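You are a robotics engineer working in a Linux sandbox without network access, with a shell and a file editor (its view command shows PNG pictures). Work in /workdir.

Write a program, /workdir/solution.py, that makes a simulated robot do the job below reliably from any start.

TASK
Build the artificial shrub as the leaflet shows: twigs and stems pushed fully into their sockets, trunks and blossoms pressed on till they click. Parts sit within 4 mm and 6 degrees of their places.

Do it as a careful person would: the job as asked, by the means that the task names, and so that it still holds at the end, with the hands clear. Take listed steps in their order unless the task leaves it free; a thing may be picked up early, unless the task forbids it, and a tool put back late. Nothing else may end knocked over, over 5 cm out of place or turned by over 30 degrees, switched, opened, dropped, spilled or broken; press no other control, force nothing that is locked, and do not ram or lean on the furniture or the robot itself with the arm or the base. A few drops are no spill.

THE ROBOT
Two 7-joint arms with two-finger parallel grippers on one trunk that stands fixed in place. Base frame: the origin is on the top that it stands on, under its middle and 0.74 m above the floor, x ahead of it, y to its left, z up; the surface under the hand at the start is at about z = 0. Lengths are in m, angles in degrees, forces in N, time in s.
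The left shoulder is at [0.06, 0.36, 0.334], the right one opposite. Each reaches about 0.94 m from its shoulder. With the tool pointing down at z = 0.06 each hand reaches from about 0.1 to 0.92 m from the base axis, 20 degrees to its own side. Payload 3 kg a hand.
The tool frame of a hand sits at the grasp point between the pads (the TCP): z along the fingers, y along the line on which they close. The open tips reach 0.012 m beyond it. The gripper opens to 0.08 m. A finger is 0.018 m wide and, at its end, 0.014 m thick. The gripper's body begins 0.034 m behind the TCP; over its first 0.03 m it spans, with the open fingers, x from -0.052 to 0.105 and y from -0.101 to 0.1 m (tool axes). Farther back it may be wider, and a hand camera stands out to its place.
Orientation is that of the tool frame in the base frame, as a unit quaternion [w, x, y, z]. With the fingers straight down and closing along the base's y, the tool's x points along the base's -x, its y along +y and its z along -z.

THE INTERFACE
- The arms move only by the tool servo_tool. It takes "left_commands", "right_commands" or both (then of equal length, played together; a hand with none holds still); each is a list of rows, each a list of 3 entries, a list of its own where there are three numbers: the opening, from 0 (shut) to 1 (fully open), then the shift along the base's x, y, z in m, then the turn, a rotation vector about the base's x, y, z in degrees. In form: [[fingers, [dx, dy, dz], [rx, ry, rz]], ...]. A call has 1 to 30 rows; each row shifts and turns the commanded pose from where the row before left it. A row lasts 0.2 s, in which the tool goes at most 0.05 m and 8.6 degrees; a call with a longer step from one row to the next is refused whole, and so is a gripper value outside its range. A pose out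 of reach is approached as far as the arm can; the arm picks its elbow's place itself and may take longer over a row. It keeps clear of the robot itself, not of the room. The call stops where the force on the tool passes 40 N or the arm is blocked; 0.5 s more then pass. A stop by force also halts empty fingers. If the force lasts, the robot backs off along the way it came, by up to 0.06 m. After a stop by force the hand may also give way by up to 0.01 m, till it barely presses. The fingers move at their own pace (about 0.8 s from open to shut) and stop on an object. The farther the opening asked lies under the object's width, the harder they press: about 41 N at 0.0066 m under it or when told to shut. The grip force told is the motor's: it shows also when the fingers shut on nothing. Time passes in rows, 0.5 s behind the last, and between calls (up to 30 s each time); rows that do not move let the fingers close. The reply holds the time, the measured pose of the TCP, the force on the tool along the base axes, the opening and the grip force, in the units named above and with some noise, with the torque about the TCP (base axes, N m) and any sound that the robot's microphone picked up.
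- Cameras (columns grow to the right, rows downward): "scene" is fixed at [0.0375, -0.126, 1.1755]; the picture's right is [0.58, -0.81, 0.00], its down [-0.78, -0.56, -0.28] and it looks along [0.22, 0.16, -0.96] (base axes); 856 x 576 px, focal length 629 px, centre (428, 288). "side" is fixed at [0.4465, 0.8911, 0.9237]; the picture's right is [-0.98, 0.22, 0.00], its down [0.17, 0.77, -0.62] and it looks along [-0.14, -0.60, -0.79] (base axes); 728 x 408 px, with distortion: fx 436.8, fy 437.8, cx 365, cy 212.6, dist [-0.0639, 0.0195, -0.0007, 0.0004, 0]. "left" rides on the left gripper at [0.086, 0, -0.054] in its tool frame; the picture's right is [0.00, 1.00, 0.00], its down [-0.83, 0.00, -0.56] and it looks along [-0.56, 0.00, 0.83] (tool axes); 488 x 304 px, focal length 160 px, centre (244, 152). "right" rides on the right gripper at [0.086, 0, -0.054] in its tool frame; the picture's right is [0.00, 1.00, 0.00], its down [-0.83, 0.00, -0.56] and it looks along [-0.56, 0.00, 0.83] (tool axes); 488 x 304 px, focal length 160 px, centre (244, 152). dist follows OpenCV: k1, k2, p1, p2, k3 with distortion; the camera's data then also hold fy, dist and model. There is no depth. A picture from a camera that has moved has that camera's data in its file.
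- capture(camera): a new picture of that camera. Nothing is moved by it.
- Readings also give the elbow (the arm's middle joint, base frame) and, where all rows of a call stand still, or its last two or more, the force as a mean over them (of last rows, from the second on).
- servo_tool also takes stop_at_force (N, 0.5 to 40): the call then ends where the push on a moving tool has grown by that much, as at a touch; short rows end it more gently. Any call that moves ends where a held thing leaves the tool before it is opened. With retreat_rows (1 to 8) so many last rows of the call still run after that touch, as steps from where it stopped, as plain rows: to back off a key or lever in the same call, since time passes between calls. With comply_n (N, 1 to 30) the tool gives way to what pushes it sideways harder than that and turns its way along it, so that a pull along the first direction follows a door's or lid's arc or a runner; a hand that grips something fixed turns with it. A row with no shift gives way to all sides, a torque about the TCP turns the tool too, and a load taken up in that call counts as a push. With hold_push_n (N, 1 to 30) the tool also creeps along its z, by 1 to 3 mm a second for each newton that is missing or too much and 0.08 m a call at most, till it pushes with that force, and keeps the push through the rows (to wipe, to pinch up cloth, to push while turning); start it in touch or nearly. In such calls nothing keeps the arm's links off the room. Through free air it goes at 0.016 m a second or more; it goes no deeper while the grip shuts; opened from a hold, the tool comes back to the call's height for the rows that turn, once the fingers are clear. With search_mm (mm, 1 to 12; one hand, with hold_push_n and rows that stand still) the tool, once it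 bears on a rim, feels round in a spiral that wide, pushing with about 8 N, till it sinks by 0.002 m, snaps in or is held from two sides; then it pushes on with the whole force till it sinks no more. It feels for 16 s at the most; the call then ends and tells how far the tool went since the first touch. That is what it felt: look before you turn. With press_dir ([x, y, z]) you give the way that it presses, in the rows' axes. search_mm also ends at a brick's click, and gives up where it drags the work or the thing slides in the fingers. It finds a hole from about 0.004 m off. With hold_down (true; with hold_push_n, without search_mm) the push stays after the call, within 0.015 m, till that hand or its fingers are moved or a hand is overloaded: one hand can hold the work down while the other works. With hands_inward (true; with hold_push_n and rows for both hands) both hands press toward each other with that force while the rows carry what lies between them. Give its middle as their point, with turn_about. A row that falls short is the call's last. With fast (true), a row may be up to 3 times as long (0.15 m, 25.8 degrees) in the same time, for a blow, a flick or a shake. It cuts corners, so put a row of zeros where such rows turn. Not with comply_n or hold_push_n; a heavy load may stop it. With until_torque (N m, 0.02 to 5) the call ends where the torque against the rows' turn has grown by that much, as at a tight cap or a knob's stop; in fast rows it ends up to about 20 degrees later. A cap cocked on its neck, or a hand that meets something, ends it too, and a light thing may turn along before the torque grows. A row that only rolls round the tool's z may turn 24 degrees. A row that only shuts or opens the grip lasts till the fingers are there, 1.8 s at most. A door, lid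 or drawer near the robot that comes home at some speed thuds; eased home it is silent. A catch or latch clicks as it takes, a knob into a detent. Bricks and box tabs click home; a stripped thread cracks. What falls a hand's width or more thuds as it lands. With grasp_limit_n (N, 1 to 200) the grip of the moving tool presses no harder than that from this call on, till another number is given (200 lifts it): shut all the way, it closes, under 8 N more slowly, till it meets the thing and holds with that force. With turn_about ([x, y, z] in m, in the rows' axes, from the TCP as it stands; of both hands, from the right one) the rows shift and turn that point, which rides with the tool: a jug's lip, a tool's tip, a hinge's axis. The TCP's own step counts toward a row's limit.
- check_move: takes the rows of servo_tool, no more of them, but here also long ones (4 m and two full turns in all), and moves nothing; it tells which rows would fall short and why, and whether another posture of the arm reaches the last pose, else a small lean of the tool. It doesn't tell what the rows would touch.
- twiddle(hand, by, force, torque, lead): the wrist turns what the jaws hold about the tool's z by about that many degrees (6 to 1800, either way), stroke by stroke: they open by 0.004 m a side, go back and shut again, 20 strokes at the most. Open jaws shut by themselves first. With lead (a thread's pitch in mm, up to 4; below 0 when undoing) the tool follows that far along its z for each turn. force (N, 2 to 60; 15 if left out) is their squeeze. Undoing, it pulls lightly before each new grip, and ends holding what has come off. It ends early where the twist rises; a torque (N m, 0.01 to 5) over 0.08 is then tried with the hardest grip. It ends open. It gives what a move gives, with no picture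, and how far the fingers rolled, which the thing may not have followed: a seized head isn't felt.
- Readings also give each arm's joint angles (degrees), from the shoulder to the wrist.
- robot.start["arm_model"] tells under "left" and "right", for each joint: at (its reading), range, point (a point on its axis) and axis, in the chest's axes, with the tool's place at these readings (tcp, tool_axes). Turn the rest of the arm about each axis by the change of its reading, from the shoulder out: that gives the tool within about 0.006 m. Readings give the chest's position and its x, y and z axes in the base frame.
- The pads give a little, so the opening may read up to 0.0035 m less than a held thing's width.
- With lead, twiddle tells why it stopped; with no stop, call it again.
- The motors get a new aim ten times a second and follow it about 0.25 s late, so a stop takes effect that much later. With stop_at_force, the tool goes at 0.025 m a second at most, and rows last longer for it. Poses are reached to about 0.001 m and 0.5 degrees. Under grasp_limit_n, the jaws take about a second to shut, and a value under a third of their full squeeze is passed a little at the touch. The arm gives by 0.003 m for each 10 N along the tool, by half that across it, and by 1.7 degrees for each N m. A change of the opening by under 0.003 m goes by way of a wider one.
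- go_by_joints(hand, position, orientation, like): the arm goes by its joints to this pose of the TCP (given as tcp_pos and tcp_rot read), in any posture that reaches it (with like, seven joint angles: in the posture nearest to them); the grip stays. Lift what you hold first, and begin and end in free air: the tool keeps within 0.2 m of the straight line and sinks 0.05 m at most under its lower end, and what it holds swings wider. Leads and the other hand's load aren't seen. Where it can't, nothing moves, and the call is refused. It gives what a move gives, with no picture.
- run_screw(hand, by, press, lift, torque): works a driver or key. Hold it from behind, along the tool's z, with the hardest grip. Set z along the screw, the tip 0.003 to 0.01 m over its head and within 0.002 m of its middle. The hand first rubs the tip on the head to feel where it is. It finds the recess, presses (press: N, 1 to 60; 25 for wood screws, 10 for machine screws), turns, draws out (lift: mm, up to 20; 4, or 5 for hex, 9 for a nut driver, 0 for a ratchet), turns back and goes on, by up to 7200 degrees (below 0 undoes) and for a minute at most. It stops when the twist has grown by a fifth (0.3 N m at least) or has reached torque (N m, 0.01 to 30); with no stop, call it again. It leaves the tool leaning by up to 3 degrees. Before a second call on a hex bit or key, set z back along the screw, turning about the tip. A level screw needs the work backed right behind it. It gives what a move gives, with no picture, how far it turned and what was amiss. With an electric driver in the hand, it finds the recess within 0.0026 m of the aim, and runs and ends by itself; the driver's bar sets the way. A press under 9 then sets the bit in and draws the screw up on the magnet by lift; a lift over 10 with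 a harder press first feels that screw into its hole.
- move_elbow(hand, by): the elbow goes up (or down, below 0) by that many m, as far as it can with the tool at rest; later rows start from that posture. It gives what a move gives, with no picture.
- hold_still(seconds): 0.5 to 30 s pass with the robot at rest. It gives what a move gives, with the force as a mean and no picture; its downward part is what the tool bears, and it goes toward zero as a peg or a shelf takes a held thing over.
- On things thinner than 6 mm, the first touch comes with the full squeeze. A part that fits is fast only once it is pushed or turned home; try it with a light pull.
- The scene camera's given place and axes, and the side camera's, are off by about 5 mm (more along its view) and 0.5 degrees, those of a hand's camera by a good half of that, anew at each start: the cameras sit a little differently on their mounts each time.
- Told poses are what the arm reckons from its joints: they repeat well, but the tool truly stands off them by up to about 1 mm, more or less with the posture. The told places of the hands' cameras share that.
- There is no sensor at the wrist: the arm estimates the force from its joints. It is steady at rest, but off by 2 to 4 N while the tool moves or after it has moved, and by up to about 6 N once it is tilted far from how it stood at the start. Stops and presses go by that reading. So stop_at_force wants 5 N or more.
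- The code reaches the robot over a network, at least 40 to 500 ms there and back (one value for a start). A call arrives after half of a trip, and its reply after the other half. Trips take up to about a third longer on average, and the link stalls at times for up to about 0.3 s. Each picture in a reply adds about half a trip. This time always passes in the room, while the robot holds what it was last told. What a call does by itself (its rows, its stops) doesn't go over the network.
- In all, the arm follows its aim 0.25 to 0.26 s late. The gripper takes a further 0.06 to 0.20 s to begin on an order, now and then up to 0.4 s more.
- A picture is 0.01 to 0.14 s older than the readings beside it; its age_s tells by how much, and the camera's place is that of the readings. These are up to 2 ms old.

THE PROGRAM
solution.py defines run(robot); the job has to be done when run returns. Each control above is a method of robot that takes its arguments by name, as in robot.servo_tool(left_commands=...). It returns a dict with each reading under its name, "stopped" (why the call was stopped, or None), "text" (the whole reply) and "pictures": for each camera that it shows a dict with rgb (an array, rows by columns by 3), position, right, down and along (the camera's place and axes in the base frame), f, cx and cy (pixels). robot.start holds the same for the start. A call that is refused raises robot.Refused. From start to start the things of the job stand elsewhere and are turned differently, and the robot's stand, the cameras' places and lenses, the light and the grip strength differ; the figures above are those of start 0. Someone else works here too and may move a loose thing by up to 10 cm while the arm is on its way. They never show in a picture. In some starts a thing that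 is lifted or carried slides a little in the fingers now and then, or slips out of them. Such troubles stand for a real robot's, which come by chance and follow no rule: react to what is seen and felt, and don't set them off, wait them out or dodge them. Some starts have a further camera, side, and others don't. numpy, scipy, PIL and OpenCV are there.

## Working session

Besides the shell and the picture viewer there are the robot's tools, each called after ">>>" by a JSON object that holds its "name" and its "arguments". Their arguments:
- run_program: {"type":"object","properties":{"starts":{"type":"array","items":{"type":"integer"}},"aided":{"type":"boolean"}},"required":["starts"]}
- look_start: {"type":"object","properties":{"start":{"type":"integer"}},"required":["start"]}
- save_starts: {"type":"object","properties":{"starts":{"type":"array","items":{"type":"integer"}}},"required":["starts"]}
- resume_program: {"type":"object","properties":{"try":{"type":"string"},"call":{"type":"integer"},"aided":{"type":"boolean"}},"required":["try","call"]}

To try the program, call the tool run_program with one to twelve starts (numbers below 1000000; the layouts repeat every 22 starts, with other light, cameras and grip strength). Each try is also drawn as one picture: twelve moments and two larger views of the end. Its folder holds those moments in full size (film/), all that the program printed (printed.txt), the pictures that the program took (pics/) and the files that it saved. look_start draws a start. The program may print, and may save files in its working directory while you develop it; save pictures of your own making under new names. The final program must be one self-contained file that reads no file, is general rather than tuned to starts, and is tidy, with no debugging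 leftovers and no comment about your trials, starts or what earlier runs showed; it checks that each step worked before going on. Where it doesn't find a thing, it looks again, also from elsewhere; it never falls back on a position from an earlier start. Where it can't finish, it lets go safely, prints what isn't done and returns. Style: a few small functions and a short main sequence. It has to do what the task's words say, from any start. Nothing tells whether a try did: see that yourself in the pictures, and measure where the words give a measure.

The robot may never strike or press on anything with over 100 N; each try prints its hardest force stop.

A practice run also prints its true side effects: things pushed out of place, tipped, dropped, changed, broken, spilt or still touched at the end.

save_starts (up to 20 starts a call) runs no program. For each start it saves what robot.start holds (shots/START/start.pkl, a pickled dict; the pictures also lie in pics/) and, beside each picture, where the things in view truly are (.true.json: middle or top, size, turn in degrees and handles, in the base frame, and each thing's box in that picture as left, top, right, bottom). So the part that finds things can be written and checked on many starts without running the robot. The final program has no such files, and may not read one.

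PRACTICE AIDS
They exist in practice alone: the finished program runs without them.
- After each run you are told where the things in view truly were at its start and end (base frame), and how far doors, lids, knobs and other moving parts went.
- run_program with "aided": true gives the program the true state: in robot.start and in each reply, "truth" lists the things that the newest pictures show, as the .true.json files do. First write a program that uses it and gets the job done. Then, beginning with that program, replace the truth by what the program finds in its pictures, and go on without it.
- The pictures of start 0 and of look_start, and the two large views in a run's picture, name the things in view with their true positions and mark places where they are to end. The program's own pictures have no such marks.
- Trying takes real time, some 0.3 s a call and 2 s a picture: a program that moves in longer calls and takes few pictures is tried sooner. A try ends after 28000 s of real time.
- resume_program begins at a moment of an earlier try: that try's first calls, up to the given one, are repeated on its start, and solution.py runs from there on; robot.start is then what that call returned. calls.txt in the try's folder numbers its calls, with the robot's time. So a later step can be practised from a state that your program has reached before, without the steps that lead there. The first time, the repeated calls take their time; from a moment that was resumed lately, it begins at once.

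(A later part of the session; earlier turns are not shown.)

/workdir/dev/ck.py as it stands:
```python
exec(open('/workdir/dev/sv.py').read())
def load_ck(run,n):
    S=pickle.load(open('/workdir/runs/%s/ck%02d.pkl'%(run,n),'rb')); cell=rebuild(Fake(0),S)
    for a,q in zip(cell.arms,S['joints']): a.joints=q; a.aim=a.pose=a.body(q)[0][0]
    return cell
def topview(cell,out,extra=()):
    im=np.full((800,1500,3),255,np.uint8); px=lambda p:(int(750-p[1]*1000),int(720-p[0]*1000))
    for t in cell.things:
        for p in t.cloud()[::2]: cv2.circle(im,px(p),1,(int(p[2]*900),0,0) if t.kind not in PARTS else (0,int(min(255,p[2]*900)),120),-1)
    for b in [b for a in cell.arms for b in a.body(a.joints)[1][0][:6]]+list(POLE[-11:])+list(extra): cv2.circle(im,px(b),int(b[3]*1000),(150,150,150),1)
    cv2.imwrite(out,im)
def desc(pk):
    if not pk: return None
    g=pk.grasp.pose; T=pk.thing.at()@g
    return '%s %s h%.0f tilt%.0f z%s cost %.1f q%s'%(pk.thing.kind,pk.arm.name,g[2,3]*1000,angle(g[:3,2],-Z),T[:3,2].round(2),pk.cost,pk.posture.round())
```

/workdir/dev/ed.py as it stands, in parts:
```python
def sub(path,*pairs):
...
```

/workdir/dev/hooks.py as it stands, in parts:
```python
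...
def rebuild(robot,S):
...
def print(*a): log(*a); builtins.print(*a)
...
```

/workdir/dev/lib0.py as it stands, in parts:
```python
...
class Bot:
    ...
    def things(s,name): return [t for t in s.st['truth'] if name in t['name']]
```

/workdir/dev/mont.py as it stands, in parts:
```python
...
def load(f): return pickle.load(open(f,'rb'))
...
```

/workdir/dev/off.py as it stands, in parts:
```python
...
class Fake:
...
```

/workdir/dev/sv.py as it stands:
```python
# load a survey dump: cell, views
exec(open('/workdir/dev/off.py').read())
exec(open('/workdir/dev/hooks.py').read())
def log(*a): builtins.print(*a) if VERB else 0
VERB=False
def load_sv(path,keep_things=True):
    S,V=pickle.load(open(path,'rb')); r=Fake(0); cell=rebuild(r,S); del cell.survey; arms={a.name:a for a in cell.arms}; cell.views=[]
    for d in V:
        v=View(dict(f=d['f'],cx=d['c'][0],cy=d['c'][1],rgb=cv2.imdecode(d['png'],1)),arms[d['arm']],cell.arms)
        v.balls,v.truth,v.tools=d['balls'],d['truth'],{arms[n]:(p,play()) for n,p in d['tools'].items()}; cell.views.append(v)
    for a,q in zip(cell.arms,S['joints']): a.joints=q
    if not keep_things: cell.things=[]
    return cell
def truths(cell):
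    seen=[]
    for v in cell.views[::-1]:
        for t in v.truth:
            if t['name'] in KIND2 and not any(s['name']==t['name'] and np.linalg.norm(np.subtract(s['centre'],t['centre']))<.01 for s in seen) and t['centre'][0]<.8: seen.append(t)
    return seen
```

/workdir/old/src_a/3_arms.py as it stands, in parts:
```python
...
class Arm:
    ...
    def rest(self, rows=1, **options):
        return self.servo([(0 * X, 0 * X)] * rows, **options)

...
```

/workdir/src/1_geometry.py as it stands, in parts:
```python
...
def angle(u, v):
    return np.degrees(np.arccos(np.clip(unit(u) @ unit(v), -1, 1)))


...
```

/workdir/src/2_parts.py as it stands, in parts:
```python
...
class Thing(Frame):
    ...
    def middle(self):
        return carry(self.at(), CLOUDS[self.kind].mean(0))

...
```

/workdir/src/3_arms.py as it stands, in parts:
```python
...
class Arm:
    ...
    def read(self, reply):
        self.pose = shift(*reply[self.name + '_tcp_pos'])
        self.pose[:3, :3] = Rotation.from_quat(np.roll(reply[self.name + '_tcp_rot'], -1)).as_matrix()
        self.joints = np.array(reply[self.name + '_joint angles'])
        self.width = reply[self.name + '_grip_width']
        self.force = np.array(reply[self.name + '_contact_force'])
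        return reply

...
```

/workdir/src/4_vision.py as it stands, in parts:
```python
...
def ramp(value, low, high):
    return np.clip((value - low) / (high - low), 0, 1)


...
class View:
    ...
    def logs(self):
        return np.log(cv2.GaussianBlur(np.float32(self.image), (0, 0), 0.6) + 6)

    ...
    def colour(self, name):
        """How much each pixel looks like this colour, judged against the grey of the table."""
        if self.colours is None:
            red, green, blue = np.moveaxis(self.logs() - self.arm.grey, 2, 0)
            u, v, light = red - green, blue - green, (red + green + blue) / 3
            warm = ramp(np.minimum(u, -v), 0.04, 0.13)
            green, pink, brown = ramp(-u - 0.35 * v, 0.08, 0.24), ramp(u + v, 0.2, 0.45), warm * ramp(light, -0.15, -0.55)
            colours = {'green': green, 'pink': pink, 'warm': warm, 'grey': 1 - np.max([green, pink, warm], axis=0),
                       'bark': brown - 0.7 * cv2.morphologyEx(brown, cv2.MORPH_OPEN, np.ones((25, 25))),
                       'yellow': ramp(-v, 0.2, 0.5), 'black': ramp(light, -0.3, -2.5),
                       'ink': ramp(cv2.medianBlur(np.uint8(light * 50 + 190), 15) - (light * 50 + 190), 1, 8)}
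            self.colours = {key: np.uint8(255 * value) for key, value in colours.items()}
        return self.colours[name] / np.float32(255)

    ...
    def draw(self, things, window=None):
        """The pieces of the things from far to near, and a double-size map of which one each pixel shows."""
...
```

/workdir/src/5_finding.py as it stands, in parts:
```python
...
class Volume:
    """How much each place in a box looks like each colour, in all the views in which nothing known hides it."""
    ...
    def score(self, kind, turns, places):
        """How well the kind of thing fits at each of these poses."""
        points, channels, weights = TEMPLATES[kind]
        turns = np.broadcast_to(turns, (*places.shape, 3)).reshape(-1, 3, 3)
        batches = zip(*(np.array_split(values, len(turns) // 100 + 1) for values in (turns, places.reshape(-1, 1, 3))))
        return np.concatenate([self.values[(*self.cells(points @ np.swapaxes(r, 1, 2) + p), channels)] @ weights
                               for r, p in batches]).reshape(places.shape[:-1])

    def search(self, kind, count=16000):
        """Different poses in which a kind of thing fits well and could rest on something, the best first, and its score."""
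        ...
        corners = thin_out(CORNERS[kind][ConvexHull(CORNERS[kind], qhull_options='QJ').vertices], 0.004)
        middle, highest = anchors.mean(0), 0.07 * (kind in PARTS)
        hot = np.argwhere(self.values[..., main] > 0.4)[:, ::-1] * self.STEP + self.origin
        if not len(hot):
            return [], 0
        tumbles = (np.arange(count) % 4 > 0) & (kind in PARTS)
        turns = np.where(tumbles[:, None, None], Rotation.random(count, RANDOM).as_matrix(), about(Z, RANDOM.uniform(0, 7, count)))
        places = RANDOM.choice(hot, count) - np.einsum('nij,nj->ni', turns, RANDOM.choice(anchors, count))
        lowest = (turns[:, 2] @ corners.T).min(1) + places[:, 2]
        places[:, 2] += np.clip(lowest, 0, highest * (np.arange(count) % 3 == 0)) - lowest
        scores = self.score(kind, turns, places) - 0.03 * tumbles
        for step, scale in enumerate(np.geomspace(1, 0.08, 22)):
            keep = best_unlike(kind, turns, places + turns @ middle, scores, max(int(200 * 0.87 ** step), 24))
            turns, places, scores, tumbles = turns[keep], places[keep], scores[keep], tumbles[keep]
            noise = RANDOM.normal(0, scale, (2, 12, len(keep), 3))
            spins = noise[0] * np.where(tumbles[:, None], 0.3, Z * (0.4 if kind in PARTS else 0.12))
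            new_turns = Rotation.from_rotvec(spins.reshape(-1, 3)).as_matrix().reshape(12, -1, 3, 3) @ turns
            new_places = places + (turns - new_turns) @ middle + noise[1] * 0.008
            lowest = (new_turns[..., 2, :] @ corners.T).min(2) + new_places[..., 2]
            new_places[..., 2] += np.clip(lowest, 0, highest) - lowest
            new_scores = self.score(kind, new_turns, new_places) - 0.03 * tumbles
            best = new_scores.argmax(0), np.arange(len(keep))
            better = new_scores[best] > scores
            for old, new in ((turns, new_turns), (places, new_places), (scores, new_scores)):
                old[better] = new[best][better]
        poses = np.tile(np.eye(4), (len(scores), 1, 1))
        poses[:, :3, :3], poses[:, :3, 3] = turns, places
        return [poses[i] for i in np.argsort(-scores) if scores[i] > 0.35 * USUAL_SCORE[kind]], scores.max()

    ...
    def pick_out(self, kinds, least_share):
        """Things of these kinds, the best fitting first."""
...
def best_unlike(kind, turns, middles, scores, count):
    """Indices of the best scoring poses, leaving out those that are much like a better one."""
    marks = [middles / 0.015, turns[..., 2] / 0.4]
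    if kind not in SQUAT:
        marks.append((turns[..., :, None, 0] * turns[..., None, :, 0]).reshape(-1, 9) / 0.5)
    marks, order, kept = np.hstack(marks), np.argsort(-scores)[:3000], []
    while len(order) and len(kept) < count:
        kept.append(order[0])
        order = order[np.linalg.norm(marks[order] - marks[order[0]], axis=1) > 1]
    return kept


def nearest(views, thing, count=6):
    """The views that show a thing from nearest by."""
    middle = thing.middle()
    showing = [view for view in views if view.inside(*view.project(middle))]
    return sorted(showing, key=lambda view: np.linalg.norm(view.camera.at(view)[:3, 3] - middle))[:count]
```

View /workdir/tmp/a.png

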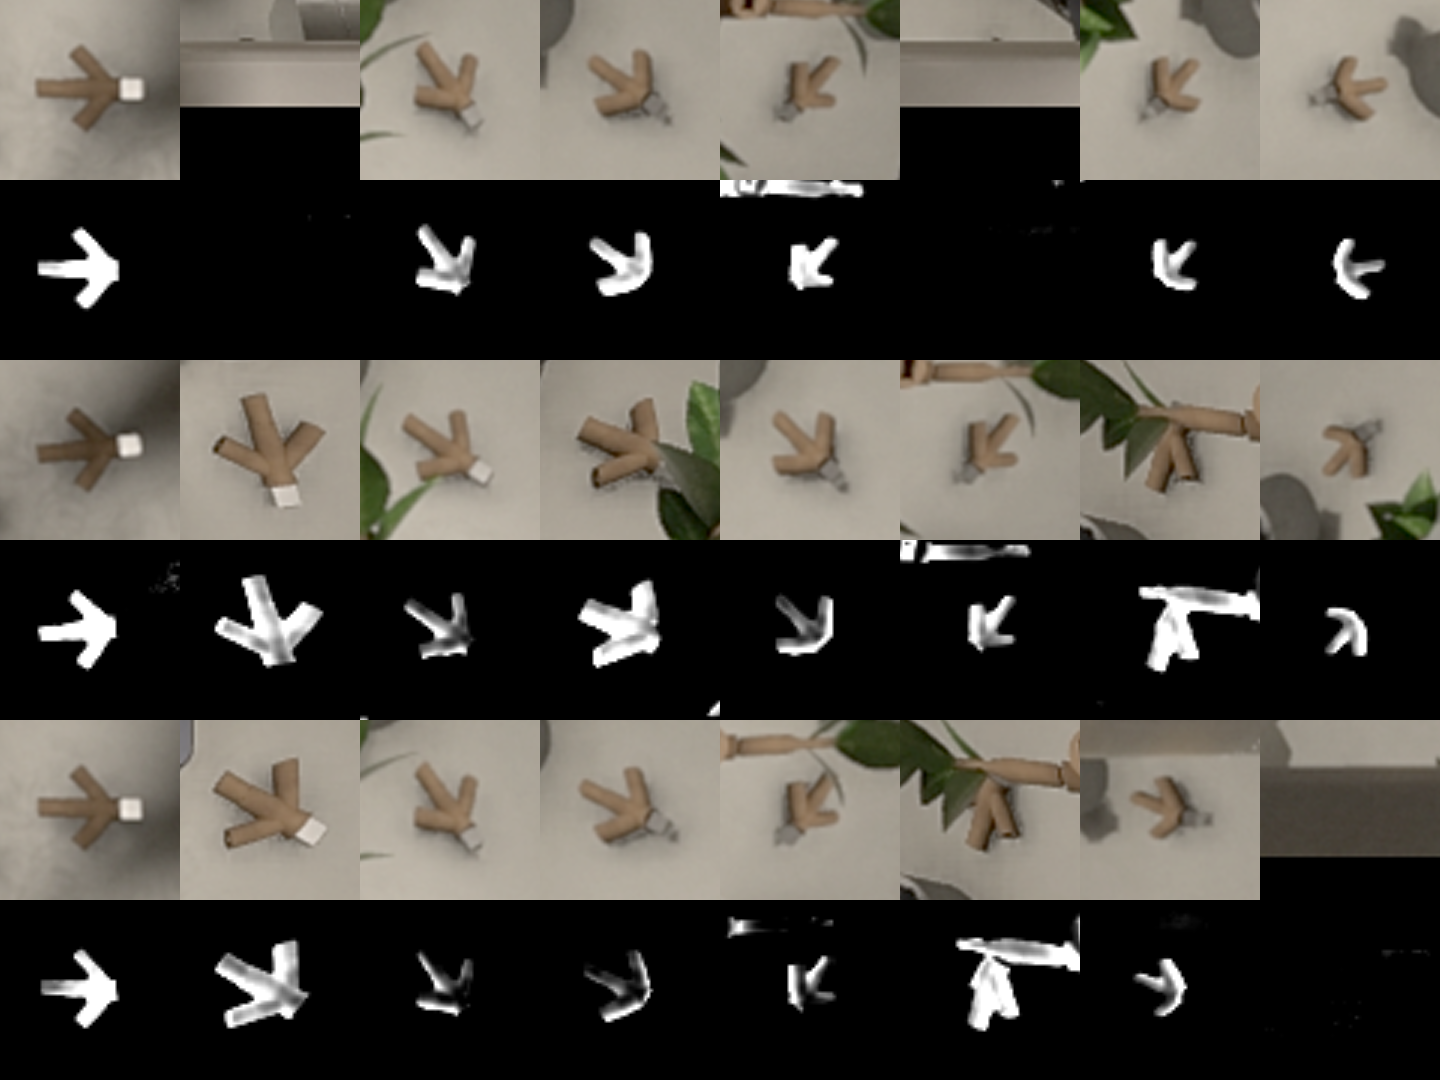

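```bash
cd /workdir; export OMP_NUM_THREADS=1 OPENBLAS_NUM_THREADS=1; cat > tmp/t2.py <<'E'
exec(open('/workdir/dev/ck.py').read())
S=pickle.load(open('/workdir/runs/044_start65/ck10.pkl','rb')); T=[l for k,l,*_ in S['things'] if k=='upper'][0]
print(T.round(3))
for n in (2,3,4):
    cell=load_sv('/workdir/runs/044_start65/sv%02d.pkl'%n); th=Thing('upper',T.copy())
    cell.things=[t for t in cell.things if t.kind!='upper']
    V=Volume(cell.views,cell.things)
    P,s=V.search('upper')
    print(n,'true',V.score('upper',T[:3,:3],T[:3,3]).round(2))
    for p in P[:10]: print('  ',V.score('upper',p[:3,:3],p[:3,3]).round(2),((Thing('upper',p).middle()-th.middle())*1000).round(),'ang %.0f'%angle(p[:3,2],T[:3,2]),'xang %.0f'%angle(p[:3,0],T[:3,0]))
    # colour stats
    for t in [th]+[t for t in cell.things if t.kind in('lower','twig block','trunk block')]:
        R=[]
        for v in nearest(cell.views,t,6):
            pieces,labels=v.draw(cell.things+[th]); m=np.array([p[1] is t and p[2] in('brown','wood') for p in pieces]+[False])[labels[::2,::2]]
            m=cv2.erode(np.uint8(m),np.ones((3,3)))>0
            L=(v.logs()-v.arm.grey)[m]; R.append(np.c_[L[:,0]-L[:,1],L[:,2]-L[:,1],L.mean(1)])
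        R=np.vstack(R); print('   ',t.kind,np.percentile(R,[10,50,90],axis=0).T.round(2).tolist())
E
python3 tmp/t2.py
```

```text
[[-0.801  0.035 -0.597  0.109]
 [ 0.598  0.03  -0.801  0.138]
 [-0.01  -0.999 -0.045  0.011]
 [ 0.     0.     0.     1.   ]]
2 true 0.37
   0.44 [ 428. -225.   22.] ang 57 xang 34
   0.43 [ 428. -229.   20.] ang 58 xang 48
   0.43 [ 430. -226.   22.] ang 80 xang 67
   0.43 [ 430. -229.   22.] ang 117 xang 43
   0.43 [ 428. -224.   25.] ang 53 xang 17
   0.42 [ 432. -230.   19.] ang 123 xang 45
   0.4 [ 435. -229.   23.] ang 88 xang 89
   0.4 [ 431. -226.   26.] ang 114 xang 35
   0.39 [-100.  495.   56.] ang 74 xang 82
   0.38 [ 432. -223.   31.] ang 114 xang 176
    upper [[0.18, 0.22, 0.24], [-0.24, -0.21, -0.15], [-0.97, -0.61, -0.42]]
    lower [[0.19, 0.26, 0.35], [-0.45, -0.26, -0.16], [-2.27, -1.51, -0.48]]
    twig block [[0.13, 0.15, 0.19], [-0.3, -0.22, -0.17], [-0.89, 0.07, 0.28]]
    trunk block [[0.11, 0.13, 0.15], [-0.25, -0.21, -0.16], [-0.16, 0.3, 0.38]]
3 true 0.35
   0.42 [ 612. -127.   93.] ang 44 xang 39
   0.41 [ 432. -226.   20.] ang 97 xang 99
   0.41 [ 426. -216.   25.] ang 56 xang 22
   0.41 [ 623. -160.   88.] ang 38 xang 21
   0.41 [197. -56.  79.] ang 41 xang 61
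   0.41 [620. -77.  88.] ang 146 xang 124
   0.4 [ 432. -225.   20.] ang 102 xang 60
   0.4 [ 437. -228.   20.] ang 77 xang 123
   0.39 [ 425. -220.   21.] ang 112 xang 123
   0.38 [196. -57.  80.] ang 127 xang 62
    upper [[0.18, 0.22, 0.25], [-0.27, -0.22, -0.16], [-1.11, -0.49, -0.29]]
    lower [[0.19, 0.25, 0.37], [-0.49, -0.27, -0.17], [-1.84, -0.99, -0.37]]
    twig block [[0.13, 0.15, 0.18], [-0.26, -0.21, -0.17], [-0.71, 0.04, 0.29]]
    trunk block [[0.11, 0.12, 0.17], [-0.27, -0.19, -0.15], [-0.66, 0.33, 0.48]]
4 true 0.24
   0.43 [195. -54.  77.] ang 42 xang 121
   0.4 [277. -39.  89.] ang 118 xang 116
   0.36 [276. -36.  85.] ang 93 xang 53
   0.38 [276. -33.  90.] ang 74 xang 58
   0.38 [201. -34.  79.] ang 155 xang 30
   0.38 [191. -57.  79.] ang 21 xang 154
   0.37 [-75. 138.  90.] ang 107 xang 56
   0.36 [197. -48.  83.] ang 113 xang 94
   0.36 [280. -51.  80.] ang 143 xang 127
   0.35 [190. -52.  79.] ang 14 xang 157
    upper [[0.17, 0.21, 0.24], [-0.25, -0.21, -0.15], [-0.76, -0.43, -0.18]]
    lower [[0.19, 0.24, 0.35], [-0.48, -0.26, -0.16], [-1.89, -1.01, -0.27]]
    twig block [[0.12, 0.15, 0.17], [-0.28, -0.21, -0.16], [-0.71, -0.03, 0.36]]
    trunk block [[0.09, 0.12, 0.15], [-0.27, -0.2, -0.14], [-0.06, 0.37, 0.57]]
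```

```bash
cd /workdir; export OMP_NUM_THREADS=1 OPENBLAS_NUM_THREADS=1; cat > dev/bench0.py <<'E'
# list survey dumps in which a loose part lies (by the next state that knows all parts): -> tmp/bench.pkl
import glob,pickle,numpy as np,os
out=[]
for d in sorted(glob.glob('/workdir/runs/*')):
    svs=sorted(glob.glob(d+'/sv*.pkl')); cks=[pickle.load(open(f,'rb')) for f in sorted(glob.glob(d+'/ck*.pkl'))]
    for f in svs:
        S,V=pickle.load(open(f,'rb'))
        if len(S['things']) and len(S['things'][0])!=7: continue
        nxt=[c for c in cks if c['calls']>=S['calls'] and sum(t[0] in('ring','lower','twig','upper','stem','blossom') for t in c['things'])==13]
        if not nxt or len(nxt[0]['things'][0])!=7: continue
        c=nxt[0]
        if c['calls']-S['calls']>150: continue
        for i,t in enumerate(c['things']):
            if t[2] is None and t[0] in('ring','lower','twig','upper','stem','blossom') and t[1][2,2]<.95:
                key=(os.path.basename(d),t[0],tuple((t[1][:2,3]*100).round()))
                if sum(o[3]==key for o in out)<3: out.append((f,c,i,key))
for o in out: print(o[0][14:],o[3],o[1]['things'][o[2]][1][2,2:].round(3))
pickle.dump(out,open('/workdir/tmp/bench.pkl','wb'))
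E
python3 dev/bench0.py
```

```text
036_start51/sv01.pkl ('036_start51', 'lower', (np.float64(16.0), np.float64(50.0))) [-0.386  0.053]
037_start26/sv02.pkl ('037_start26', 'twig', (np.float64(47.0), np.float64(45.0))) [0.266 0.003]
037_start26/sv02.pkl ('037_start26', 'stem', (np.float64(43.0), np.float64(-29.0))) [0.304 0.003]
037_start50/sv01.pkl ('037_start50', 'stem', (np.float64(41.0), np.float64(-50.0))) [0.319 0.002]
037_start50/sv02.pkl ('037_start50', 'stem', (np.float64(41.0), np.float64(-49.0))) [0.317 0.002]
037_start50/sv03.pkl ('037_start50', 'stem', (np.float64(41.0), np.float64(-49.0))) [0.306 0.003]
037_start50/sv04.pkl ('037_start50', 'stem', (np.float64(41.0), np.float64(-49.0))) [0.297 0.004]
037_start50/sv06.pkl ('037_start50', 'stem', (np.float64(38.0), np.float64(-51.0))) [0.305 0.004]
039_start61/sv02.pkl ('039_start61', 'stem', (np.float64(9.0), np.float64(7.0))) [0.314 0.005]
039_start64/sv01.pkl ('039_start64', 'stem', (np.float64(36.0), np.float64(-47.0))) [0.656 0.002]
039_start64/sv01.pkl ('039_start64', 'lower', (np.float64(15.0), np.float64(16.0))) [0.305 0.006]
039_start66/sv02.pkl ('039_start66', 'lower', (np.float64(49.0), np.float64(6.0))) [0.311 0.006]
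039_start69/sv02.pkl ('039_start69', 'lower', (np.float64(9.0), np.float64(23.0))) [0.36  0.004]
039_start73/sv01.pkl ('039_start73', 'lower', (np.float64(16.0), np.float64(50.0))) [-0.389  0.053]
039_start73/sv02.pkl ('039_start73', 'stem', (np.float64(43.0), np.float64(8.0))) [0.307 0.004]
039_start78/sv02.pkl ('039_start78', 'twig', (np.float64(22.0), np.float64(41.0))) [0.26  0.004]
039_start78/sv03.pkl ('039_start78', 'twig', (np.float64(21.0), np.float64(41.0))) [0.266 0.003]
039_start78/sv04.pkl ('039_start78', 'twig', (np.float64(21.0), np.float64(41.0))) [0.255 0.003]
039_start78/sv05.pkl ('039_start78', 'twig', (np.float64(21.0), np.float64(41.0))) [0.267 0.003]
039_start80/sv02.pkl ('039_start80', 'twig', (np.float64(17.0), np.float64(47.0))) [0.247 0.005]
042_start78/sv01.pkl ('042_start78', 'twig', (np.float64(21.0), np.float64(41.0))) [0.249 0.004]
042_start78/sv02.pkl ('042_start78', 'twig', (np.float64(57.0), np.float64(-4.0))) [0.26  0.002]
044_start100/sv02.pkl ('044_start100', 'twig', (np.float64(57.0), np.float64(-0.0))) [0.261 0.005]
044_start65/sv02.pkl ('044_start65', 'upper', (np.float64(11.0), np.float64(14.0))) [-0.045  0.011]
044_start65/sv03.pkl ('044_start65', 'upper', (np.float64(11.0), np.float64(14.0))) [-0.045  0.011]
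044_start65/sv04.pkl ('044_start65', 'upper', (np.float64(11.0), np.float64(14.0))) [-0.045  0.011]
044_start65/sv06.pkl ('044_start65', 'upper', (np.float64(15.0), np.float64(17.0))) [-0.082  0.012]
044_start65/sv07.pkl ('044_start65', 'upper', (np.float64(15.0), np.float64(17.0))) [-0.052  0.011]
044_start65/sv07.pkl ('044_start65', 'stem', (np.float64(58.0), np.float64(2.0))) [0.314 0.004]
044_start65/sv08.pkl ('044_start65', 'upper', (np.float64(15.0), np.float64(17.0))) [-0.063  0.012]
044_start65/sv08.pkl ('044_start65', 'stem', (np.float64(58.0), np.float64(2.0))) [0.311 0.004]
044_start65/sv09.pkl ('044_start65', 'stem', (np.float64(58.0), np.float64(2.0))) [0.317 0.004]
044_start68/sv02.pkl ('044_start68', 'stem', (np.float64(54.0), np.float64(-15.0))) [0.314 0.004]
044_start68/sv03.pkl ('044_start68', 'stem', (np.float64(48.0), np.float64(8.0))) [0.306 0.003]
044_start72/sv01.pkl ('044_start72', 'stem', (np.float64(41.0), np.float64(-49.0))) [0.312 0.003]
044_start72/sv02.pkl ('044_start72', 'stem', (np.float64(41.0), np.float64(-49.0))) [0.298 0.004]
044_start72/sv02.pkl ('044_start72', 'twig', (np.float64(39.0), np.float64(32.0))) [0.262 0.004]
044_start76/sv02.pkl ('044_start76', 'twig', (np.float64(35.0), np.float64(34.0))) [0.442 0.003]
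```

```bash
cd /workdir; export OMP_NUM_THREADS=1 OPENBLAS_NUM_THREADS=1; cat dev/off.py | head -20; cat > dev/bench1.py <<'E'
import sys,time
exec(open('/workdir/dev/ck.py').read())
B=pickle.load(open('/workdir/tmp/bench.pkl','rb')); part=int(sys.argv[1])
for f,c,i,key in B[part::2]:
    if len(sys.argv)>2 and key[1] not in sys.argv[2:]: continue
    cell=load_sv(f); c2=rebuild(Fake(0),c)
    for a,b in zip(cell.arms,c2.arms): a.camera.local,a.grey=b.camera.local,b.grey
    true=c2.things[i]; cell.things=[t for t in c2.things if t is not true]
    t0=time.time(); V=Volume(cell.views,cell.things); P,s=V.search(true.kind)
    ok=[k for k,p in enumerate(P) if np.linalg.norm(Thing(true.kind,p).middle()-true.middle())<.03]
    good=[k for k in ok if angle(P[k][:3,2],true.at()[:3,2])<25]
    found=V.pick_out([true.kind],FAIR); r=''
    if found:
        t=found[0]; sh=fit(nearest(cell.views,t),[t],cell.things+[t],{t:(1,1)},(2,),False)
        r='share %.2f d %.0f ang %.0f'%(sh,1000*np.linalg.norm(t.middle()-true.middle()),angle(t.at()[:3,2],true.at()[:3,2]))
    print(f[14:],key[1],'score %.2f'%s,'n',len(P),'near',len(ok),'good',good[:4],'|',r or 'NOT FOUND','%.0fs'%(time.time()-t0),flush=True)
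E
(python3 dev/bench1.py 0 > tmp/b0.txt 2>&1 &  python3 dev/bench1.py 1 > tmp/b1.txt 2>&1; wait); sort tmp/b0.txt tmp/b1.txt | cut -c1-150
```

```text
import glob,json,pickle,time
for f in sorted(glob.glob('/workdir/src/*.py')): exec(compile(open(f).read(),f,'exec'))
exec(open('/workdir/dev/aid.py').read())
exec(open('/workdir/dev/mont.py').read())
class Fake:
    def __init__(s,n): s.start=pickle.load(open(f'/workdir/shots/{n}/start.pkl','rb'))
def all_truth(n):
    seen={}
    for f in glob.glob(f'/workdir/shots/{n}/pics/*.true.json'):
        for x in json.load(open(f))['things']: seen[(x['name'],tuple(x['centre']))]=x
    return list(seen.values())
    print(f[14:],key[1],'score %.2f'%s,'n',len(P),'near',len(ok),'good',good[:4],'|',r or 'NOT FOUND','%.0fs'%(time.time()-t0),flush=True)
    print(f[14:],key[1],'score %.2f'%s,'n',len(P),'near',len(ok),'good',good[:4],'|',r or 'NOT FOUND','%.0fs'%(time.time()-t0),flush=True)
    ~~~~~^^^^^^^^^^^^^^^^^^^^^^^^^^^^^^^^^^^^^^^^^^^^^^^^^^^^^^^^^^^^^^^^^^^^^^^^^^^^^^^^^^^^^^^^^^^^^^^^^^^^^^^^^^^^^^^^^^^^^^^^^^^^^^^^^
    ~~~~~^^^^^^^^^^^^^^^^^^^^^^^^^^^^^^^^^^^^^^^^^^^^^^^^^^^^^^^^^^^^^^^^^^^^^^^^^^^^^^^^^^^^^^^^^^^^^^^^^^^^^^^^^^^^^^^^^^^^^^^^^^^^^^^^^
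  File "/workdir/dev/bench1.py", line 16, in <module>
  File "/workdir/dev/bench1.py", line 16, in <module>
Traceback (most recent call last):
Traceback (most recent call last):
TypeError: print() got an unexpected keyword argument 'flush'
TypeError: print() got an unexpected keyword argument 'flush'
```

```bash
cd /workdir; export OMP_NUM_THREADS=1 OPENBLAS_NUM_THREADS=1; sed -i 's/^    print(f\[14/    builtins.print(f[14/' dev/bench1.py; rm -f log.txt; (python3 dev/bench1.py 0 > tmp/b0.txt 2>&1 &  python3 dev/bench1.py 1 > tmp/b1.txt 2>&1; wait); sort tmp/b0.txt tmp/b1.txt | cut -c1-150
```

```text
036_start51/sv01.pkl lower score 0.52 n 22 near 9 good [0] | share 0.63 d 1 ang 0 5s
037_start26/sv02.pkl stem score 0.30 n 18 near 13 good [0, 1, 2, 3] | share 0.65 d 0 ang 0 5s
037_start26/sv02.pkl twig score 0.39 n 24 near 13 good [0, 1, 7, 16] | share 0.63 d 0 ang 0 5s
037_start50/sv01.pkl stem score 0.28 n 24 near 3 good [0, 1, 2] | share 0.50 d 1 ang 0 7s
037_start50/sv02.pkl stem score 0.24 n 18 near 18 good [0, 1, 2, 3] | share 0.51 d 0 ang 0 7s
037_start50/sv03.pkl stem score 0.26 n 16 near 16 good [0, 1, 2] | share 0.54 d 0 ang 0 7s
037_start50/sv04.pkl stem score 0.30 n 23 near 23 good [0, 1, 2, 3] | share 0.46 d 0 ang 0 7s
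037_start50/sv06.pkl stem score 0.25 n 17 near 10 good [0, 1, 2, 3] | share 0.55 d 0 ang 0 5s
039_start61/sv02.pkl stem score 0.41 n 21 near 21 good [0, 1, 2, 3] | share 0.58 d 0 ang 0 5s
039_start64/sv01.pkl lower score 0.46 n 23 near 6 good [0] | share 0.64 d 0 ang 1 5s
039_start64/sv01.pkl stem score 0.36 n 23 near 10 good [0, 1, 3] | share 0.67 d 1 ang 0 5s
039_start66/sv02.pkl lower score 0.45 n 23 near 7 good [0, 11] | share 0.64 d 1 ang 0 5s
039_start69/sv02.pkl lower score 0.44 n 22 near 16 good [0, 6, 12] | share 0.75 d 0 ang 0 5s
039_start73/sv01.pkl lower score 0.38 n 23 near 7 good [0] | share 0.54 d 1 ang 0 7s
039_start73/sv02.pkl stem score 0.38 n 23 near 23 good [0, 1, 3, 4] | share 0.69 d 0 ang 0 4s
039_start78/sv02.pkl twig score 0.36 n 23 near 14 good [0, 1, 11, 16] | share 0.56 d 0 ang 0 4s
039_start78/sv03.pkl twig score 0.37 n 23 near 16 good [0, 1, 5, 6] | share 0.59 d 0 ang 0 4s
039_start78/sv04.pkl twig score 0.37 n 23 near 13 good [0, 1, 3, 4] | share 0.55 d 0 ang 0 7s
039_start78/sv05.pkl twig score 0.35 n 21 near 12 good [0, 1, 2, 7] | share 0.59 d 0 ang 0 5s
039_start80/sv02.pkl twig score 0.33 n 21 near 20 good [0, 2, 10, 11] | share 0.46 d 0 ang 0 7s
042_start78/sv01.pkl twig score 0.35 n 21 near 11 good [0, 1, 2, 4] | share 0.51 d 0 ang 0 7s
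042_start78/sv02.pkl twig score 0.39 n 19 near 17 good [0, 2, 11, 17] | share 0.72 d 0 ang 0 4s
044_start100/sv02.pkl twig score 0.34 n 23 near 17 good [1, 2, 3, 5] | share 0.62 d 0 ang 0 4s
044_start65/sv02.pkl upper score 0.41 n 23 near 0 good [] | NOT FOUND 7s
044_start65/sv03.pkl upper score 0.40 n 24 near 1 good [15] | share 0.79 d 1 ang 0 6s
044_start65/sv04.pkl upper score 0.39 n 24 near 1 good [] | share 0.76 d 1 ang 0 6s
044_start65/sv06.pkl upper score 0.40 n 23 near 0 good [] | NOT FOUND 8s
044_start65/sv07.pkl stem score 0.33 n 23 near 23 good [0, 1] | share 0.57 d 0 ang 0 4s
044_start65/sv07.pkl upper score 0.42 n 24 near 1 good [] | NOT FOUND 7s
044_start65/sv08.pkl stem score 0.33 n 23 near 19 good [0, 1, 2] | share 0.58 d 0 ang 0 4s
044_start65/sv08.pkl upper score 0.44 n 23 near 0 good [] | share 0.72 d 0 ang 1 7s
044_start65/sv09.pkl stem score 0.32 n 24 near 24 good [0, 1, 2, 3] | share 0.58 d 0 ang 0 4s
044_start68/sv02.pkl stem score 0.38 n 24 near 24 good [0, 1, 2, 4] | share 0.62 d 0 ang 0 4s
044_start68/sv03.pkl stem score 0.34 n 23 near 23 good [0, 1, 2, 18] | share 0.62 d 0 ang 0 4s
044_start72/sv01.pkl stem score 0.34 n 23 near 8 good [0, 1, 2] | share 0.65 d 0 ang 0 4s
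044_start72/sv02.pkl stem score 0.31 n 23 near 23 good [0, 1, 2, 3] | share 0.65 d 0 ang 0 4s
044_start72/sv02.pkl twig score 0.35 n 22 near 18 good [0, 1, 2, 4] | share 0.59 d 0 ang 0 4s
044_start76/sv02.pkl twig score 0.35 n 22 near 20 good [0, 1, 3, 5] | share 0.53 d 0 ang 0 7s
```

```bash
cd /workdir; export OMP_NUM_THREADS=1 OPENBLAS_NUM_THREADS=1; cat > tmp/t3.py <<'E'
# colour statistics of trunk vs wood over many starts
exec(open('/workdir/dev/ck.py').read())
for d in sorted(glob.glob('/workdir/runs/039_*')+glob.glob('/workdir/runs/044_*')):
    cell=load_sv(d+'/sv01.pkl'); c2=rebuild(Fake(0),pickle.load(open(d+'/ck01.pkl','rb')))
    for a,b in zip(cell.arms,c2.arms): a.camera.local,a.grey=b.camera.local,b.grey
    R={'brown':[],'wood':[],'table':[]}
    for v in cell.views:
        pieces,labels=v.draw(c2.things); L=(v.logs()-v.arm.grey)
        for k in R:
            m=np.array([p[1] is not None and p[1].kind in ('upper','lower','twig block','stem block','trunk block') and p[2]==k for p in pieces]+[k=='table'])[labels[::2,::2]]
            m=cv2.erode(np.uint8(m),np.ones((3,3)))>0
            l=L[m]; R[k].append(np.c_[l[:,0]-l[:,1],l[:,2]-l[:,1],l.mean(1)])
    s=d[14:]
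    for k in ('brown','wood'):
        r=np.vstack(R[k]); s+=' | %s u %.2f %.2f v %.2f light %.2f %.2f %.2f'%(k,*np.percentile(r[:,0],[10,50]),np.median(r[:,1]),*np.percentile(r[:,2],[10,50,90]))
    builtins.print(s)
E
python3 tmp/t3.py
```

```text
039_start60 | brown u 0.15 0.24 v -0.26 light -1.70 -1.18 -0.63 | wood u 0.11 0.13 v -0.21 light -0.62 0.17 0.34
039_start61 | brown u 0.18 0.26 v -0.30 light -1.74 -1.27 -0.67 | wood u 0.11 0.14 v -0.23 light -0.62 0.16 0.36
039_start62 | brown u 0.18 0.26 v -0.29 light -1.77 -1.29 -0.64 | wood u 0.11 0.13 v -0.22 light -0.62 0.20 0.33
039_start64 | brown u 0.20 0.24 v -0.25 light -1.56 -0.80 -0.56 | wood u 0.11 0.14 v -0.23 light -0.64 0.24 0.38
039_start66 | brown u 0.15 0.27 v -0.27 light -2.21 -1.54 -0.74 | wood u 0.10 0.13 v -0.21 light -0.76 0.15 0.31
039_start69 | brown u 0.19 0.26 v -0.31 light -1.74 -1.26 -0.74 | wood u 0.11 0.14 v -0.22 light -0.58 0.22 0.35
039_start73 | brown u 0.20 0.28 v -0.29 light -2.05 -1.52 -0.79 | wood u 0.12 0.14 v -0.22 light -0.64 0.20 0.37
039_start74 | brown u 0.18 0.26 v -0.32 light -2.07 -1.50 -0.77 | wood u 0.11 0.13 v -0.22 light -0.84 0.19 0.37
039_start78 | brown u 0.18 0.28 v -0.28 light -2.08 -1.50 -0.76 | wood u 0.11 0.13 v -0.21 light -0.65 0.22 0.38
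039_start79 | brown u 0.17 0.26 v -0.31 light -1.89 -1.47 -0.87 | wood u 0.12 0.14 v -0.23 light -0.45 0.22 0.35
039_start80 | brown u 0.18 0.28 v -0.31 light -1.96 -1.41 -0.71 | wood u 0.11 0.14 v -0.21 light -0.62 0.24 0.38
039_start81 | brown u 0.18 0.26 v -0.32 light -1.66 -1.24 -0.60 | wood u 0.11 0.14 v -0.23 light -0.62 0.27 0.45
044_start100 | brown u 0.20 0.29 v -0.31 light -1.79 -1.39 -0.78 | wood u 0.11 0.14 v -0.22 light -0.58 0.21 0.34
044_start102 | brown u 0.19 0.28 v -0.34 light -1.83 -1.44 -0.77 | wood u 0.11 0.14 v -0.21 light -0.58 0.20 0.36
044_start63 | brown u 0.20 0.28 v -0.32 light -1.83 -1.29 -0.75 | wood u 0.11 0.13 v -0.22 light -0.53 0.18 0.32
044_start65 | brown u 0.17 0.26 v -0.30 light -1.86 -1.35 -0.68 | wood u 0.11 0.13 v -0.22 light -0.59 0.20 0.37
044_start67 | brown u 0.16 0.25 v -0.27 light -1.68 -1.21 -0.67 | wood u 0.11 0.13 v -0.21 light -0.52 0.19 0.37
044_start68 | brown u 0.19 0.27 v -0.31 light -1.81 -1.37 -0.63 | wood u 0.11 0.14 v -0.23 light -0.91 0.23 0.39
044_start70 | brown u 0.20 0.28 v -0.29 light -1.87 -1.46 -0.74 | wood u 0.12 0.14 v -0.22 light -0.54 0.21 0.36
044_start71 | brown u 0.17 0.26 v -0.30 light -1.68 -1.31 -0.70 | wood u 0.11 0.14 v -0.22 light -0.48 0.19 0.34
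044_start72 | brown u 0.20 0.27 v -0.33 light -1.72 -1.31 -0.76 | wood u 0.10 0.13 v -0.22 light -0.56 0.18 0.39
044_start75 | brown u 0.15 0.25 v -0.26 light -1.77 -1.29 -0.79 | wood u 0.11 0.13 v -0.21 light -0.52 0.21 0.35
044_start76 | brown u 0.16 0.25 v -0.29 light -1.67 -1.23 -0.69 | wood u 0.11 0.13 v -0.22 light -0.53 0.18 0.32
044_start77 | brown u 0.19 0.27 v -0.31 light -1.91 -1.49 -0.88 | wood u 0.10 0.13 v -0.21 light -0.57 0.19 0.36
```

```bash
cd /workdir; export OMP_NUM_THREADS=1 OPENBLAS_NUM_THREADS=1; cp -r src old/src_g; cat dev/ed.py; cat > tmp/e.py <<'E'
exec(open('/workdir/dev/ed.py').read())
sub(4,("warm * ramp(light, -0.15, -0.55)","warm * ramp(u - 0.2 * light, 0.16, 0.27)"))
sub(5,("""        lowest = (turns[:, 2] @ corners.T).min(1) + places[:, 2]
        places[:, 2] += np.clip(lowest, 0, highest * (np.arange(count) % 3 == 0)) - lowest
        scores = self.score(kind, turns, places) - 0.03 * tumbles
""","""        scores = rest(turns, places, highest * (np.arange(count) % 3 == 0))
"""),
("""            lowest = (new_turns[..., 2, :] @ corners.T).min(2) + new_places[..., 2]
            new_places[..., 2] += np.clip(lowest, 0, highest) - lowest
            new_scores = self.score(kind, new_turns, new_places) - 0.03 * tumbles
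""","""            new_scores = rest(new_turns, new_places, highest)
"""),
("""        points, channels, weights = TEMPLATES[kind]
        main =""","""        def rest(turns, places, highest):
            \"\"\"Move each pose to rest on the table or at most so high over it. Returns the scores, less for odd poses.\"\"\"
            lowest = (turns[..., 2, :] @ corners.T).min(-1) + places[..., 2]
            places[..., 2] += np.clip(lowest, 0, highest) - lowest
            return self.score(kind, turns, places) - 0.03 * tumbles - 1.5 * np.clip(lowest, 0, highest)

        points, channels, weights = TEMPLATES[kind]
        main ="""))
E
python3 tmp/e.py; (python3 dev/bench1.py 0 upper lower > tmp/b0.txt 2>&1 &  python3 dev/bench1.py 1 upper lower > tmp/b1.txt 2>&1; wait); sort tmp/b0.txt tmp/b1.txt | cut -c1-150
```

```text
def sub(path,*pairs):
    path='/workdir/src/'+[f for f in __import__('os').listdir('/workdir/src') if f.startswith(str(path))][0]
    s=open(path).read()
    for a,b in pairs:
        if isinstance(a,tuple): a=s[s.index(a[0]):s.index(a[1],s.index(a[0]))]
        assert s.count(a)==1,(path,a,s.count(a))
        s=s.replace(a,b)
    open(path,'w').write(s)
036_start51/sv01.pkl lower score 0.52 n 24 near 11 good [0, 9] | share 0.63 d 1 ang 0 5s
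039_start64/sv01.pkl lower score 0.47 n 21 near 8 good [0] | share 0.64 d 1 ang 1 5s
039_start66/sv02.pkl lower score 0.49 n 23 near 12 good [0, 2] | share 0.64 d 1 ang 0 5s
039_start69/sv02.pkl lower score 0.45 n 22 near 18 good [0, 4, 5, 13] | share 0.75 d 0 ang 0 5s
039_start73/sv01.pkl lower score 0.37 n 22 near 7 good [0] | share 0.54 d 1 ang 0 8s
044_start65/sv02.pkl upper score 0.42 n 23 near 5 good [6] | share 0.75 d 0 ang 0 5s
044_start65/sv03.pkl upper score 0.43 n 22 near 4 good [0, 4] | share 0.79 d 1 ang 0 5s
044_start65/sv04.pkl upper score 0.41 n 22 near 5 good [0] | share 0.75 d 0 ang 0 5s
044_start65/sv06.pkl upper score 0.43 n 22 near 3 good [0] | share 0.76 d 0 ang 1 5s
044_start65/sv07.pkl upper score 0.43 n 23 near 0 good [] | share 0.78 d 0 ang 0 5s
044_start65/sv08.pkl upper score 0.44 n 21 near 6 good [14] | share 0.72 d 0 ang 0 7s
```

```bash
cd /workdir; export OMP_NUM_THREADS=1 OPENBLAS_NUM_THREADS=1; cat > tmp/e.py <<'E'
exec(open('/workdir/dev/ed.py').read())
sub(5,("max(int(200 * 0.87 ** step), 24)","max(int(280 * 0.87 ** step), 36)"),
("leaving out those that are much like a better one.","leaving out those that are much like a better one, or too many at one place."),
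("""        order = order[np.linalg.norm(marks[order] - marks[order[0]], axis=1) > 1]
""","""        is_crowded = (np.linalg.norm(middles[kept] - middles[kept[-1]], axis=1) < 0.04).sum() >= count / 4
        order = order[np.linalg.norm(marks[order] - marks[kept[-1]], axis=1) > 1]
        order = order[np.linalg.norm(middles[order] - middles[kept[-1]], axis=1) >= 0.04 * is_crowded]
"""),("np.argsort(-scores)[:3000]","np.argsort(-scores)[:4000]"))
E
python3 tmp/e.py; (python3 dev/bench1.py 0 > tmp/b0.txt 2>&1 &  python3 dev/bench1.py 1 > tmp/b1.txt 2>&1; wait); sort tmp/b0.txt tmp/b1.txt | cut -c1-150
```

```text
036_start51/sv01.pkl lower score 0.50 n 33 near 9 good [0] | share 0.63 d 1 ang 0 6s
037_start26/sv02.pkl stem score 0.30 n 12 near 9 good [0, 1, 2, 3] | share 0.65 d 0 ang 0 5s
037_start26/sv02.pkl twig score 0.40 n 9 near 4 good [0, 1, 3] | share 0.63 d 0 ang 0 5s
037_start50/sv01.pkl stem score 0.26 n 18 near 9 good [0, 1] | share 0.50 d 1 ang 0 8s
037_start50/sv02.pkl stem score 0.25 n 9 near 9 good [0, 1, 2, 3] | share 0.51 d 0 ang 0 7s
037_start50/sv03.pkl stem score 0.28 n 8 near 8 good [0, 1, 2, 3] | share 0.54 d 0 ang 0 7s
037_start50/sv04.pkl stem score 0.29 n 9 near 9 good [0, 1, 2, 3] | share 0.46 d 0 ang 0 6s
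037_start50/sv06.pkl stem score 0.24 n 8 near 8 good [0, 1, 2] | share 0.54 d 0 ang 0 6s
039_start61/sv02.pkl stem score 0.40 n 8 near 8 good [0, 1, 2] | share 0.58 d 0 ang 0 5s
039_start64/sv01.pkl lower score 0.49 n 24 near 6 good [0] | share 0.64 d 1 ang 1 6s
039_start64/sv01.pkl stem score 0.36 n 18 near 9 good [0, 1, 2, 3] | share 0.67 d 1 ang 0 5s
039_start66/sv02.pkl lower score 0.50 n 12 near 6 good [0, 6] | share 0.64 d 1 ang 0 6s
039_start69/sv02.pkl lower score 0.44 n 10 near 10 good [0, 6, 8] | share 0.75 d 0 ang 0 6s
039_start73/sv01.pkl lower score 0.39 n 30 near 7 good [0] | share 0.54 d 1 ang 0 10s
039_start73/sv02.pkl stem score 0.37 n 9 near 9 good [0, 1, 3, 5] | share 0.69 d 0 ang 0 4s
039_start78/sv02.pkl twig score 0.36 n 9 near 7 good [0, 1] | share 0.56 d 0 ang 0 5s
039_start78/sv03.pkl twig score 0.36 n 9 near 9 good [0, 1, 4] | share 0.59 d 0 ang 0 5s
039_start78/sv04.pkl twig score 0.34 n 9 near 9 good [0, 1, 6] | share 0.55 d 0 ang 0 6s
039_start78/sv05.pkl twig score 0.38 n 9 near 7 good [0, 1, 4] | share 0.59 d 0 ang 0 5s
039_start80/sv02.pkl twig score 0.34 n 9 near 8 good [0, 2, 3] | share 0.46 d 0 ang 0 6s
042_start78/sv01.pkl twig score 0.35 n 9 near 8 good [0, 1, 3, 4] | share 0.51 d 0 ang 0 6s
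042_start78/sv02.pkl twig score 0.39 n 9 near 9 good [0, 2, 5, 8] | share 0.72 d 0 ang 0 5s
044_start100/sv02.pkl twig score 0.35 n 9 near 9 good [0, 2, 3, 4] | share 0.63 d 0 ang 0 5s
044_start65/sv02.pkl upper score 0.41 n 36 near 4 good [] | share 0.75 d 1 ang 0 6s
044_start65/sv03.pkl upper score 0.41 n 33 near 8 good [1] | share 0.79 d 1 ang 0 5s
044_start65/sv04.pkl upper score 0.39 n 36 near 9 good [0, 1] | share 0.75 d 1 ang 0 5s
044_start65/sv06.pkl upper score 0.41 n 35 near 7 good [0] | share 0.76 d 0 ang 1 6s
044_start65/sv07.pkl stem score 0.28 n 9 near 9 good [0, 1, 2] | share 0.57 d 0 ang 0 5s
044_start65/sv07.pkl upper score 0.44 n 34 near 3 good [] | share 0.78 d 0 ang 0 5s
044_start65/sv08.pkl stem score 0.34 n 9 near 9 good [0, 1, 2] | share 0.58 d 0 ang 0 4s
044_start65/sv08.pkl upper score 0.44 n 28 near 6 good [10] | share 0.71 d 0 ang 0 5s
044_start65/sv09.pkl stem score 0.31 n 9 near 9 good [0, 1] | share 0.57 d 0 ang 0 4s
044_start68/sv02.pkl stem score 0.38 n 8 near 8 good [0, 1, 2] | share 0.62 d 0 ang 0 5s
044_start68/sv03.pkl stem score 0.33 n 9 near 9 good [0, 1, 2] | share 0.62 d 0 ang 0 5s
044_start72/sv01.pkl stem score 0.32 n 17 near 8 good [0, 1] | share 0.65 d 0 ang 0 5s
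044_start72/sv02.pkl stem score 0.31 n 9 near 9 good [0, 1, 2, 3] | share 0.65 d 0 ang 0 5s
044_start72/sv02.pkl twig score 0.36 n 8 near 8 good [0, 1, 6, 7] | share 0.59 d 0 ang 0 5s
044_start76/sv02.pkl twig score 0.35 n 9 near 9 good [0, 1, 2, 5] | share 0.53 d 0 ang 0 6s
```

```bash
cd /workdir; grep -n -B14 -A8 "Setback" runs/044_start75/log.txt | cut -c1-150; cat dev/pic.py
```

```text
271- 694 #428     push to 0.4 F 0.6 lag 0.4
272- 695 #429     push to -0.6 F 1.9 lag 0.9
273- 696 #430     push to -0.6 F 4.3 lag 2.3
274- 696 #430   ended at -0.6 F 6.8 False
275- 699 #433     settle stem [0.58]
276- 699 #433   seated 0.58 [-0.1 -0.2  0.4  0.6  2.1  0. ]
277- 699 #433 CHECKPOINT 10 call 433
278- 699 #433 PICK stem [ 0.134 -0.488  0.   ] right tilt -45 h 81 cost 1.1 [0. 0. 1.]
279- 716 #441     settle stem [0.74]
280- 720 #444     settle stem [0.64]
281- 722 #445   width 0.0096 F [-0.2  0.7  1. ]
282- 724 #448     settle stem [0.58]
283- 724 #448   in hand [ 0.7  0.2 -0.2 -0.  -0.1  0. ]
284- 731 #452     settle stem [0.26 0.26 0.13 0.09 0.07 0.11 0.11 0.12 0.07 0.07 0.12 0.08 0.25 0.15 0.06 0.08 0.07 0.09 0.27 0.27 0.28 0.24]
285: 731 #452 Setback: the stem is not in the fingers as it was.
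286- 734 #453 ASIDE stem [[-0.0, 0.0, 1.0], [0.51, 0.069, 0.0]] 12
287- 745 #460     settle stem [0.67]
288- 812 #505 SURVEY 2 16 views
289- 812 #505     settle planter [0.51 0.51 0.51 0.51 0.51]
290- 812 #505     settle blossom [0.72]
291- 812 #505     settle blossom [0.65]
292- 812 #505     settle blossom [0.7]
293- 812 #505     settle stem [0.77]
# python3 dev/pic.py RUN cols scale calls... -> tmp/a.png : the program's pictures by call number
import sys,glob,cv2,numpy as np
exec(open('/workdir/dev/mont.py').read())
run=sys.argv[1]; caps=[l.split()[0] for l in open(f'/workdir/runs/{run}/calls.txt') if 'capture' in l]
F=sorted((f for f in glob.glob(f'/workdir/runs/{run}/pics/*.png') if '/000_' not in f),key=lambda f:int(f.split('/')[-1].split('_')[0]))
caps=caps[-len(F):]; ims=[]
for c in sys.argv[4:]:
    f=F[caps.index(c)]; im=(255*(cv2.imread(f)/255.)**.6).astype(np.uint8); s=float(sys.argv[3])
    im=cv2.resize(im,None,fx=s,fy=s,interpolation=cv2.INTER_CUBIC); cv2.putText(im,c+' '+f[-9:-4],(2,14),0,.5,(0,255,255),1); ims.append(im)
mont(ims,int(sys.argv[2]),'/workdir/tmp/a.png')
```

```bash
cd /workdir; python3 dev/pic.py 044_start75 2 1.5 448 452
```

```text
(no output)
```

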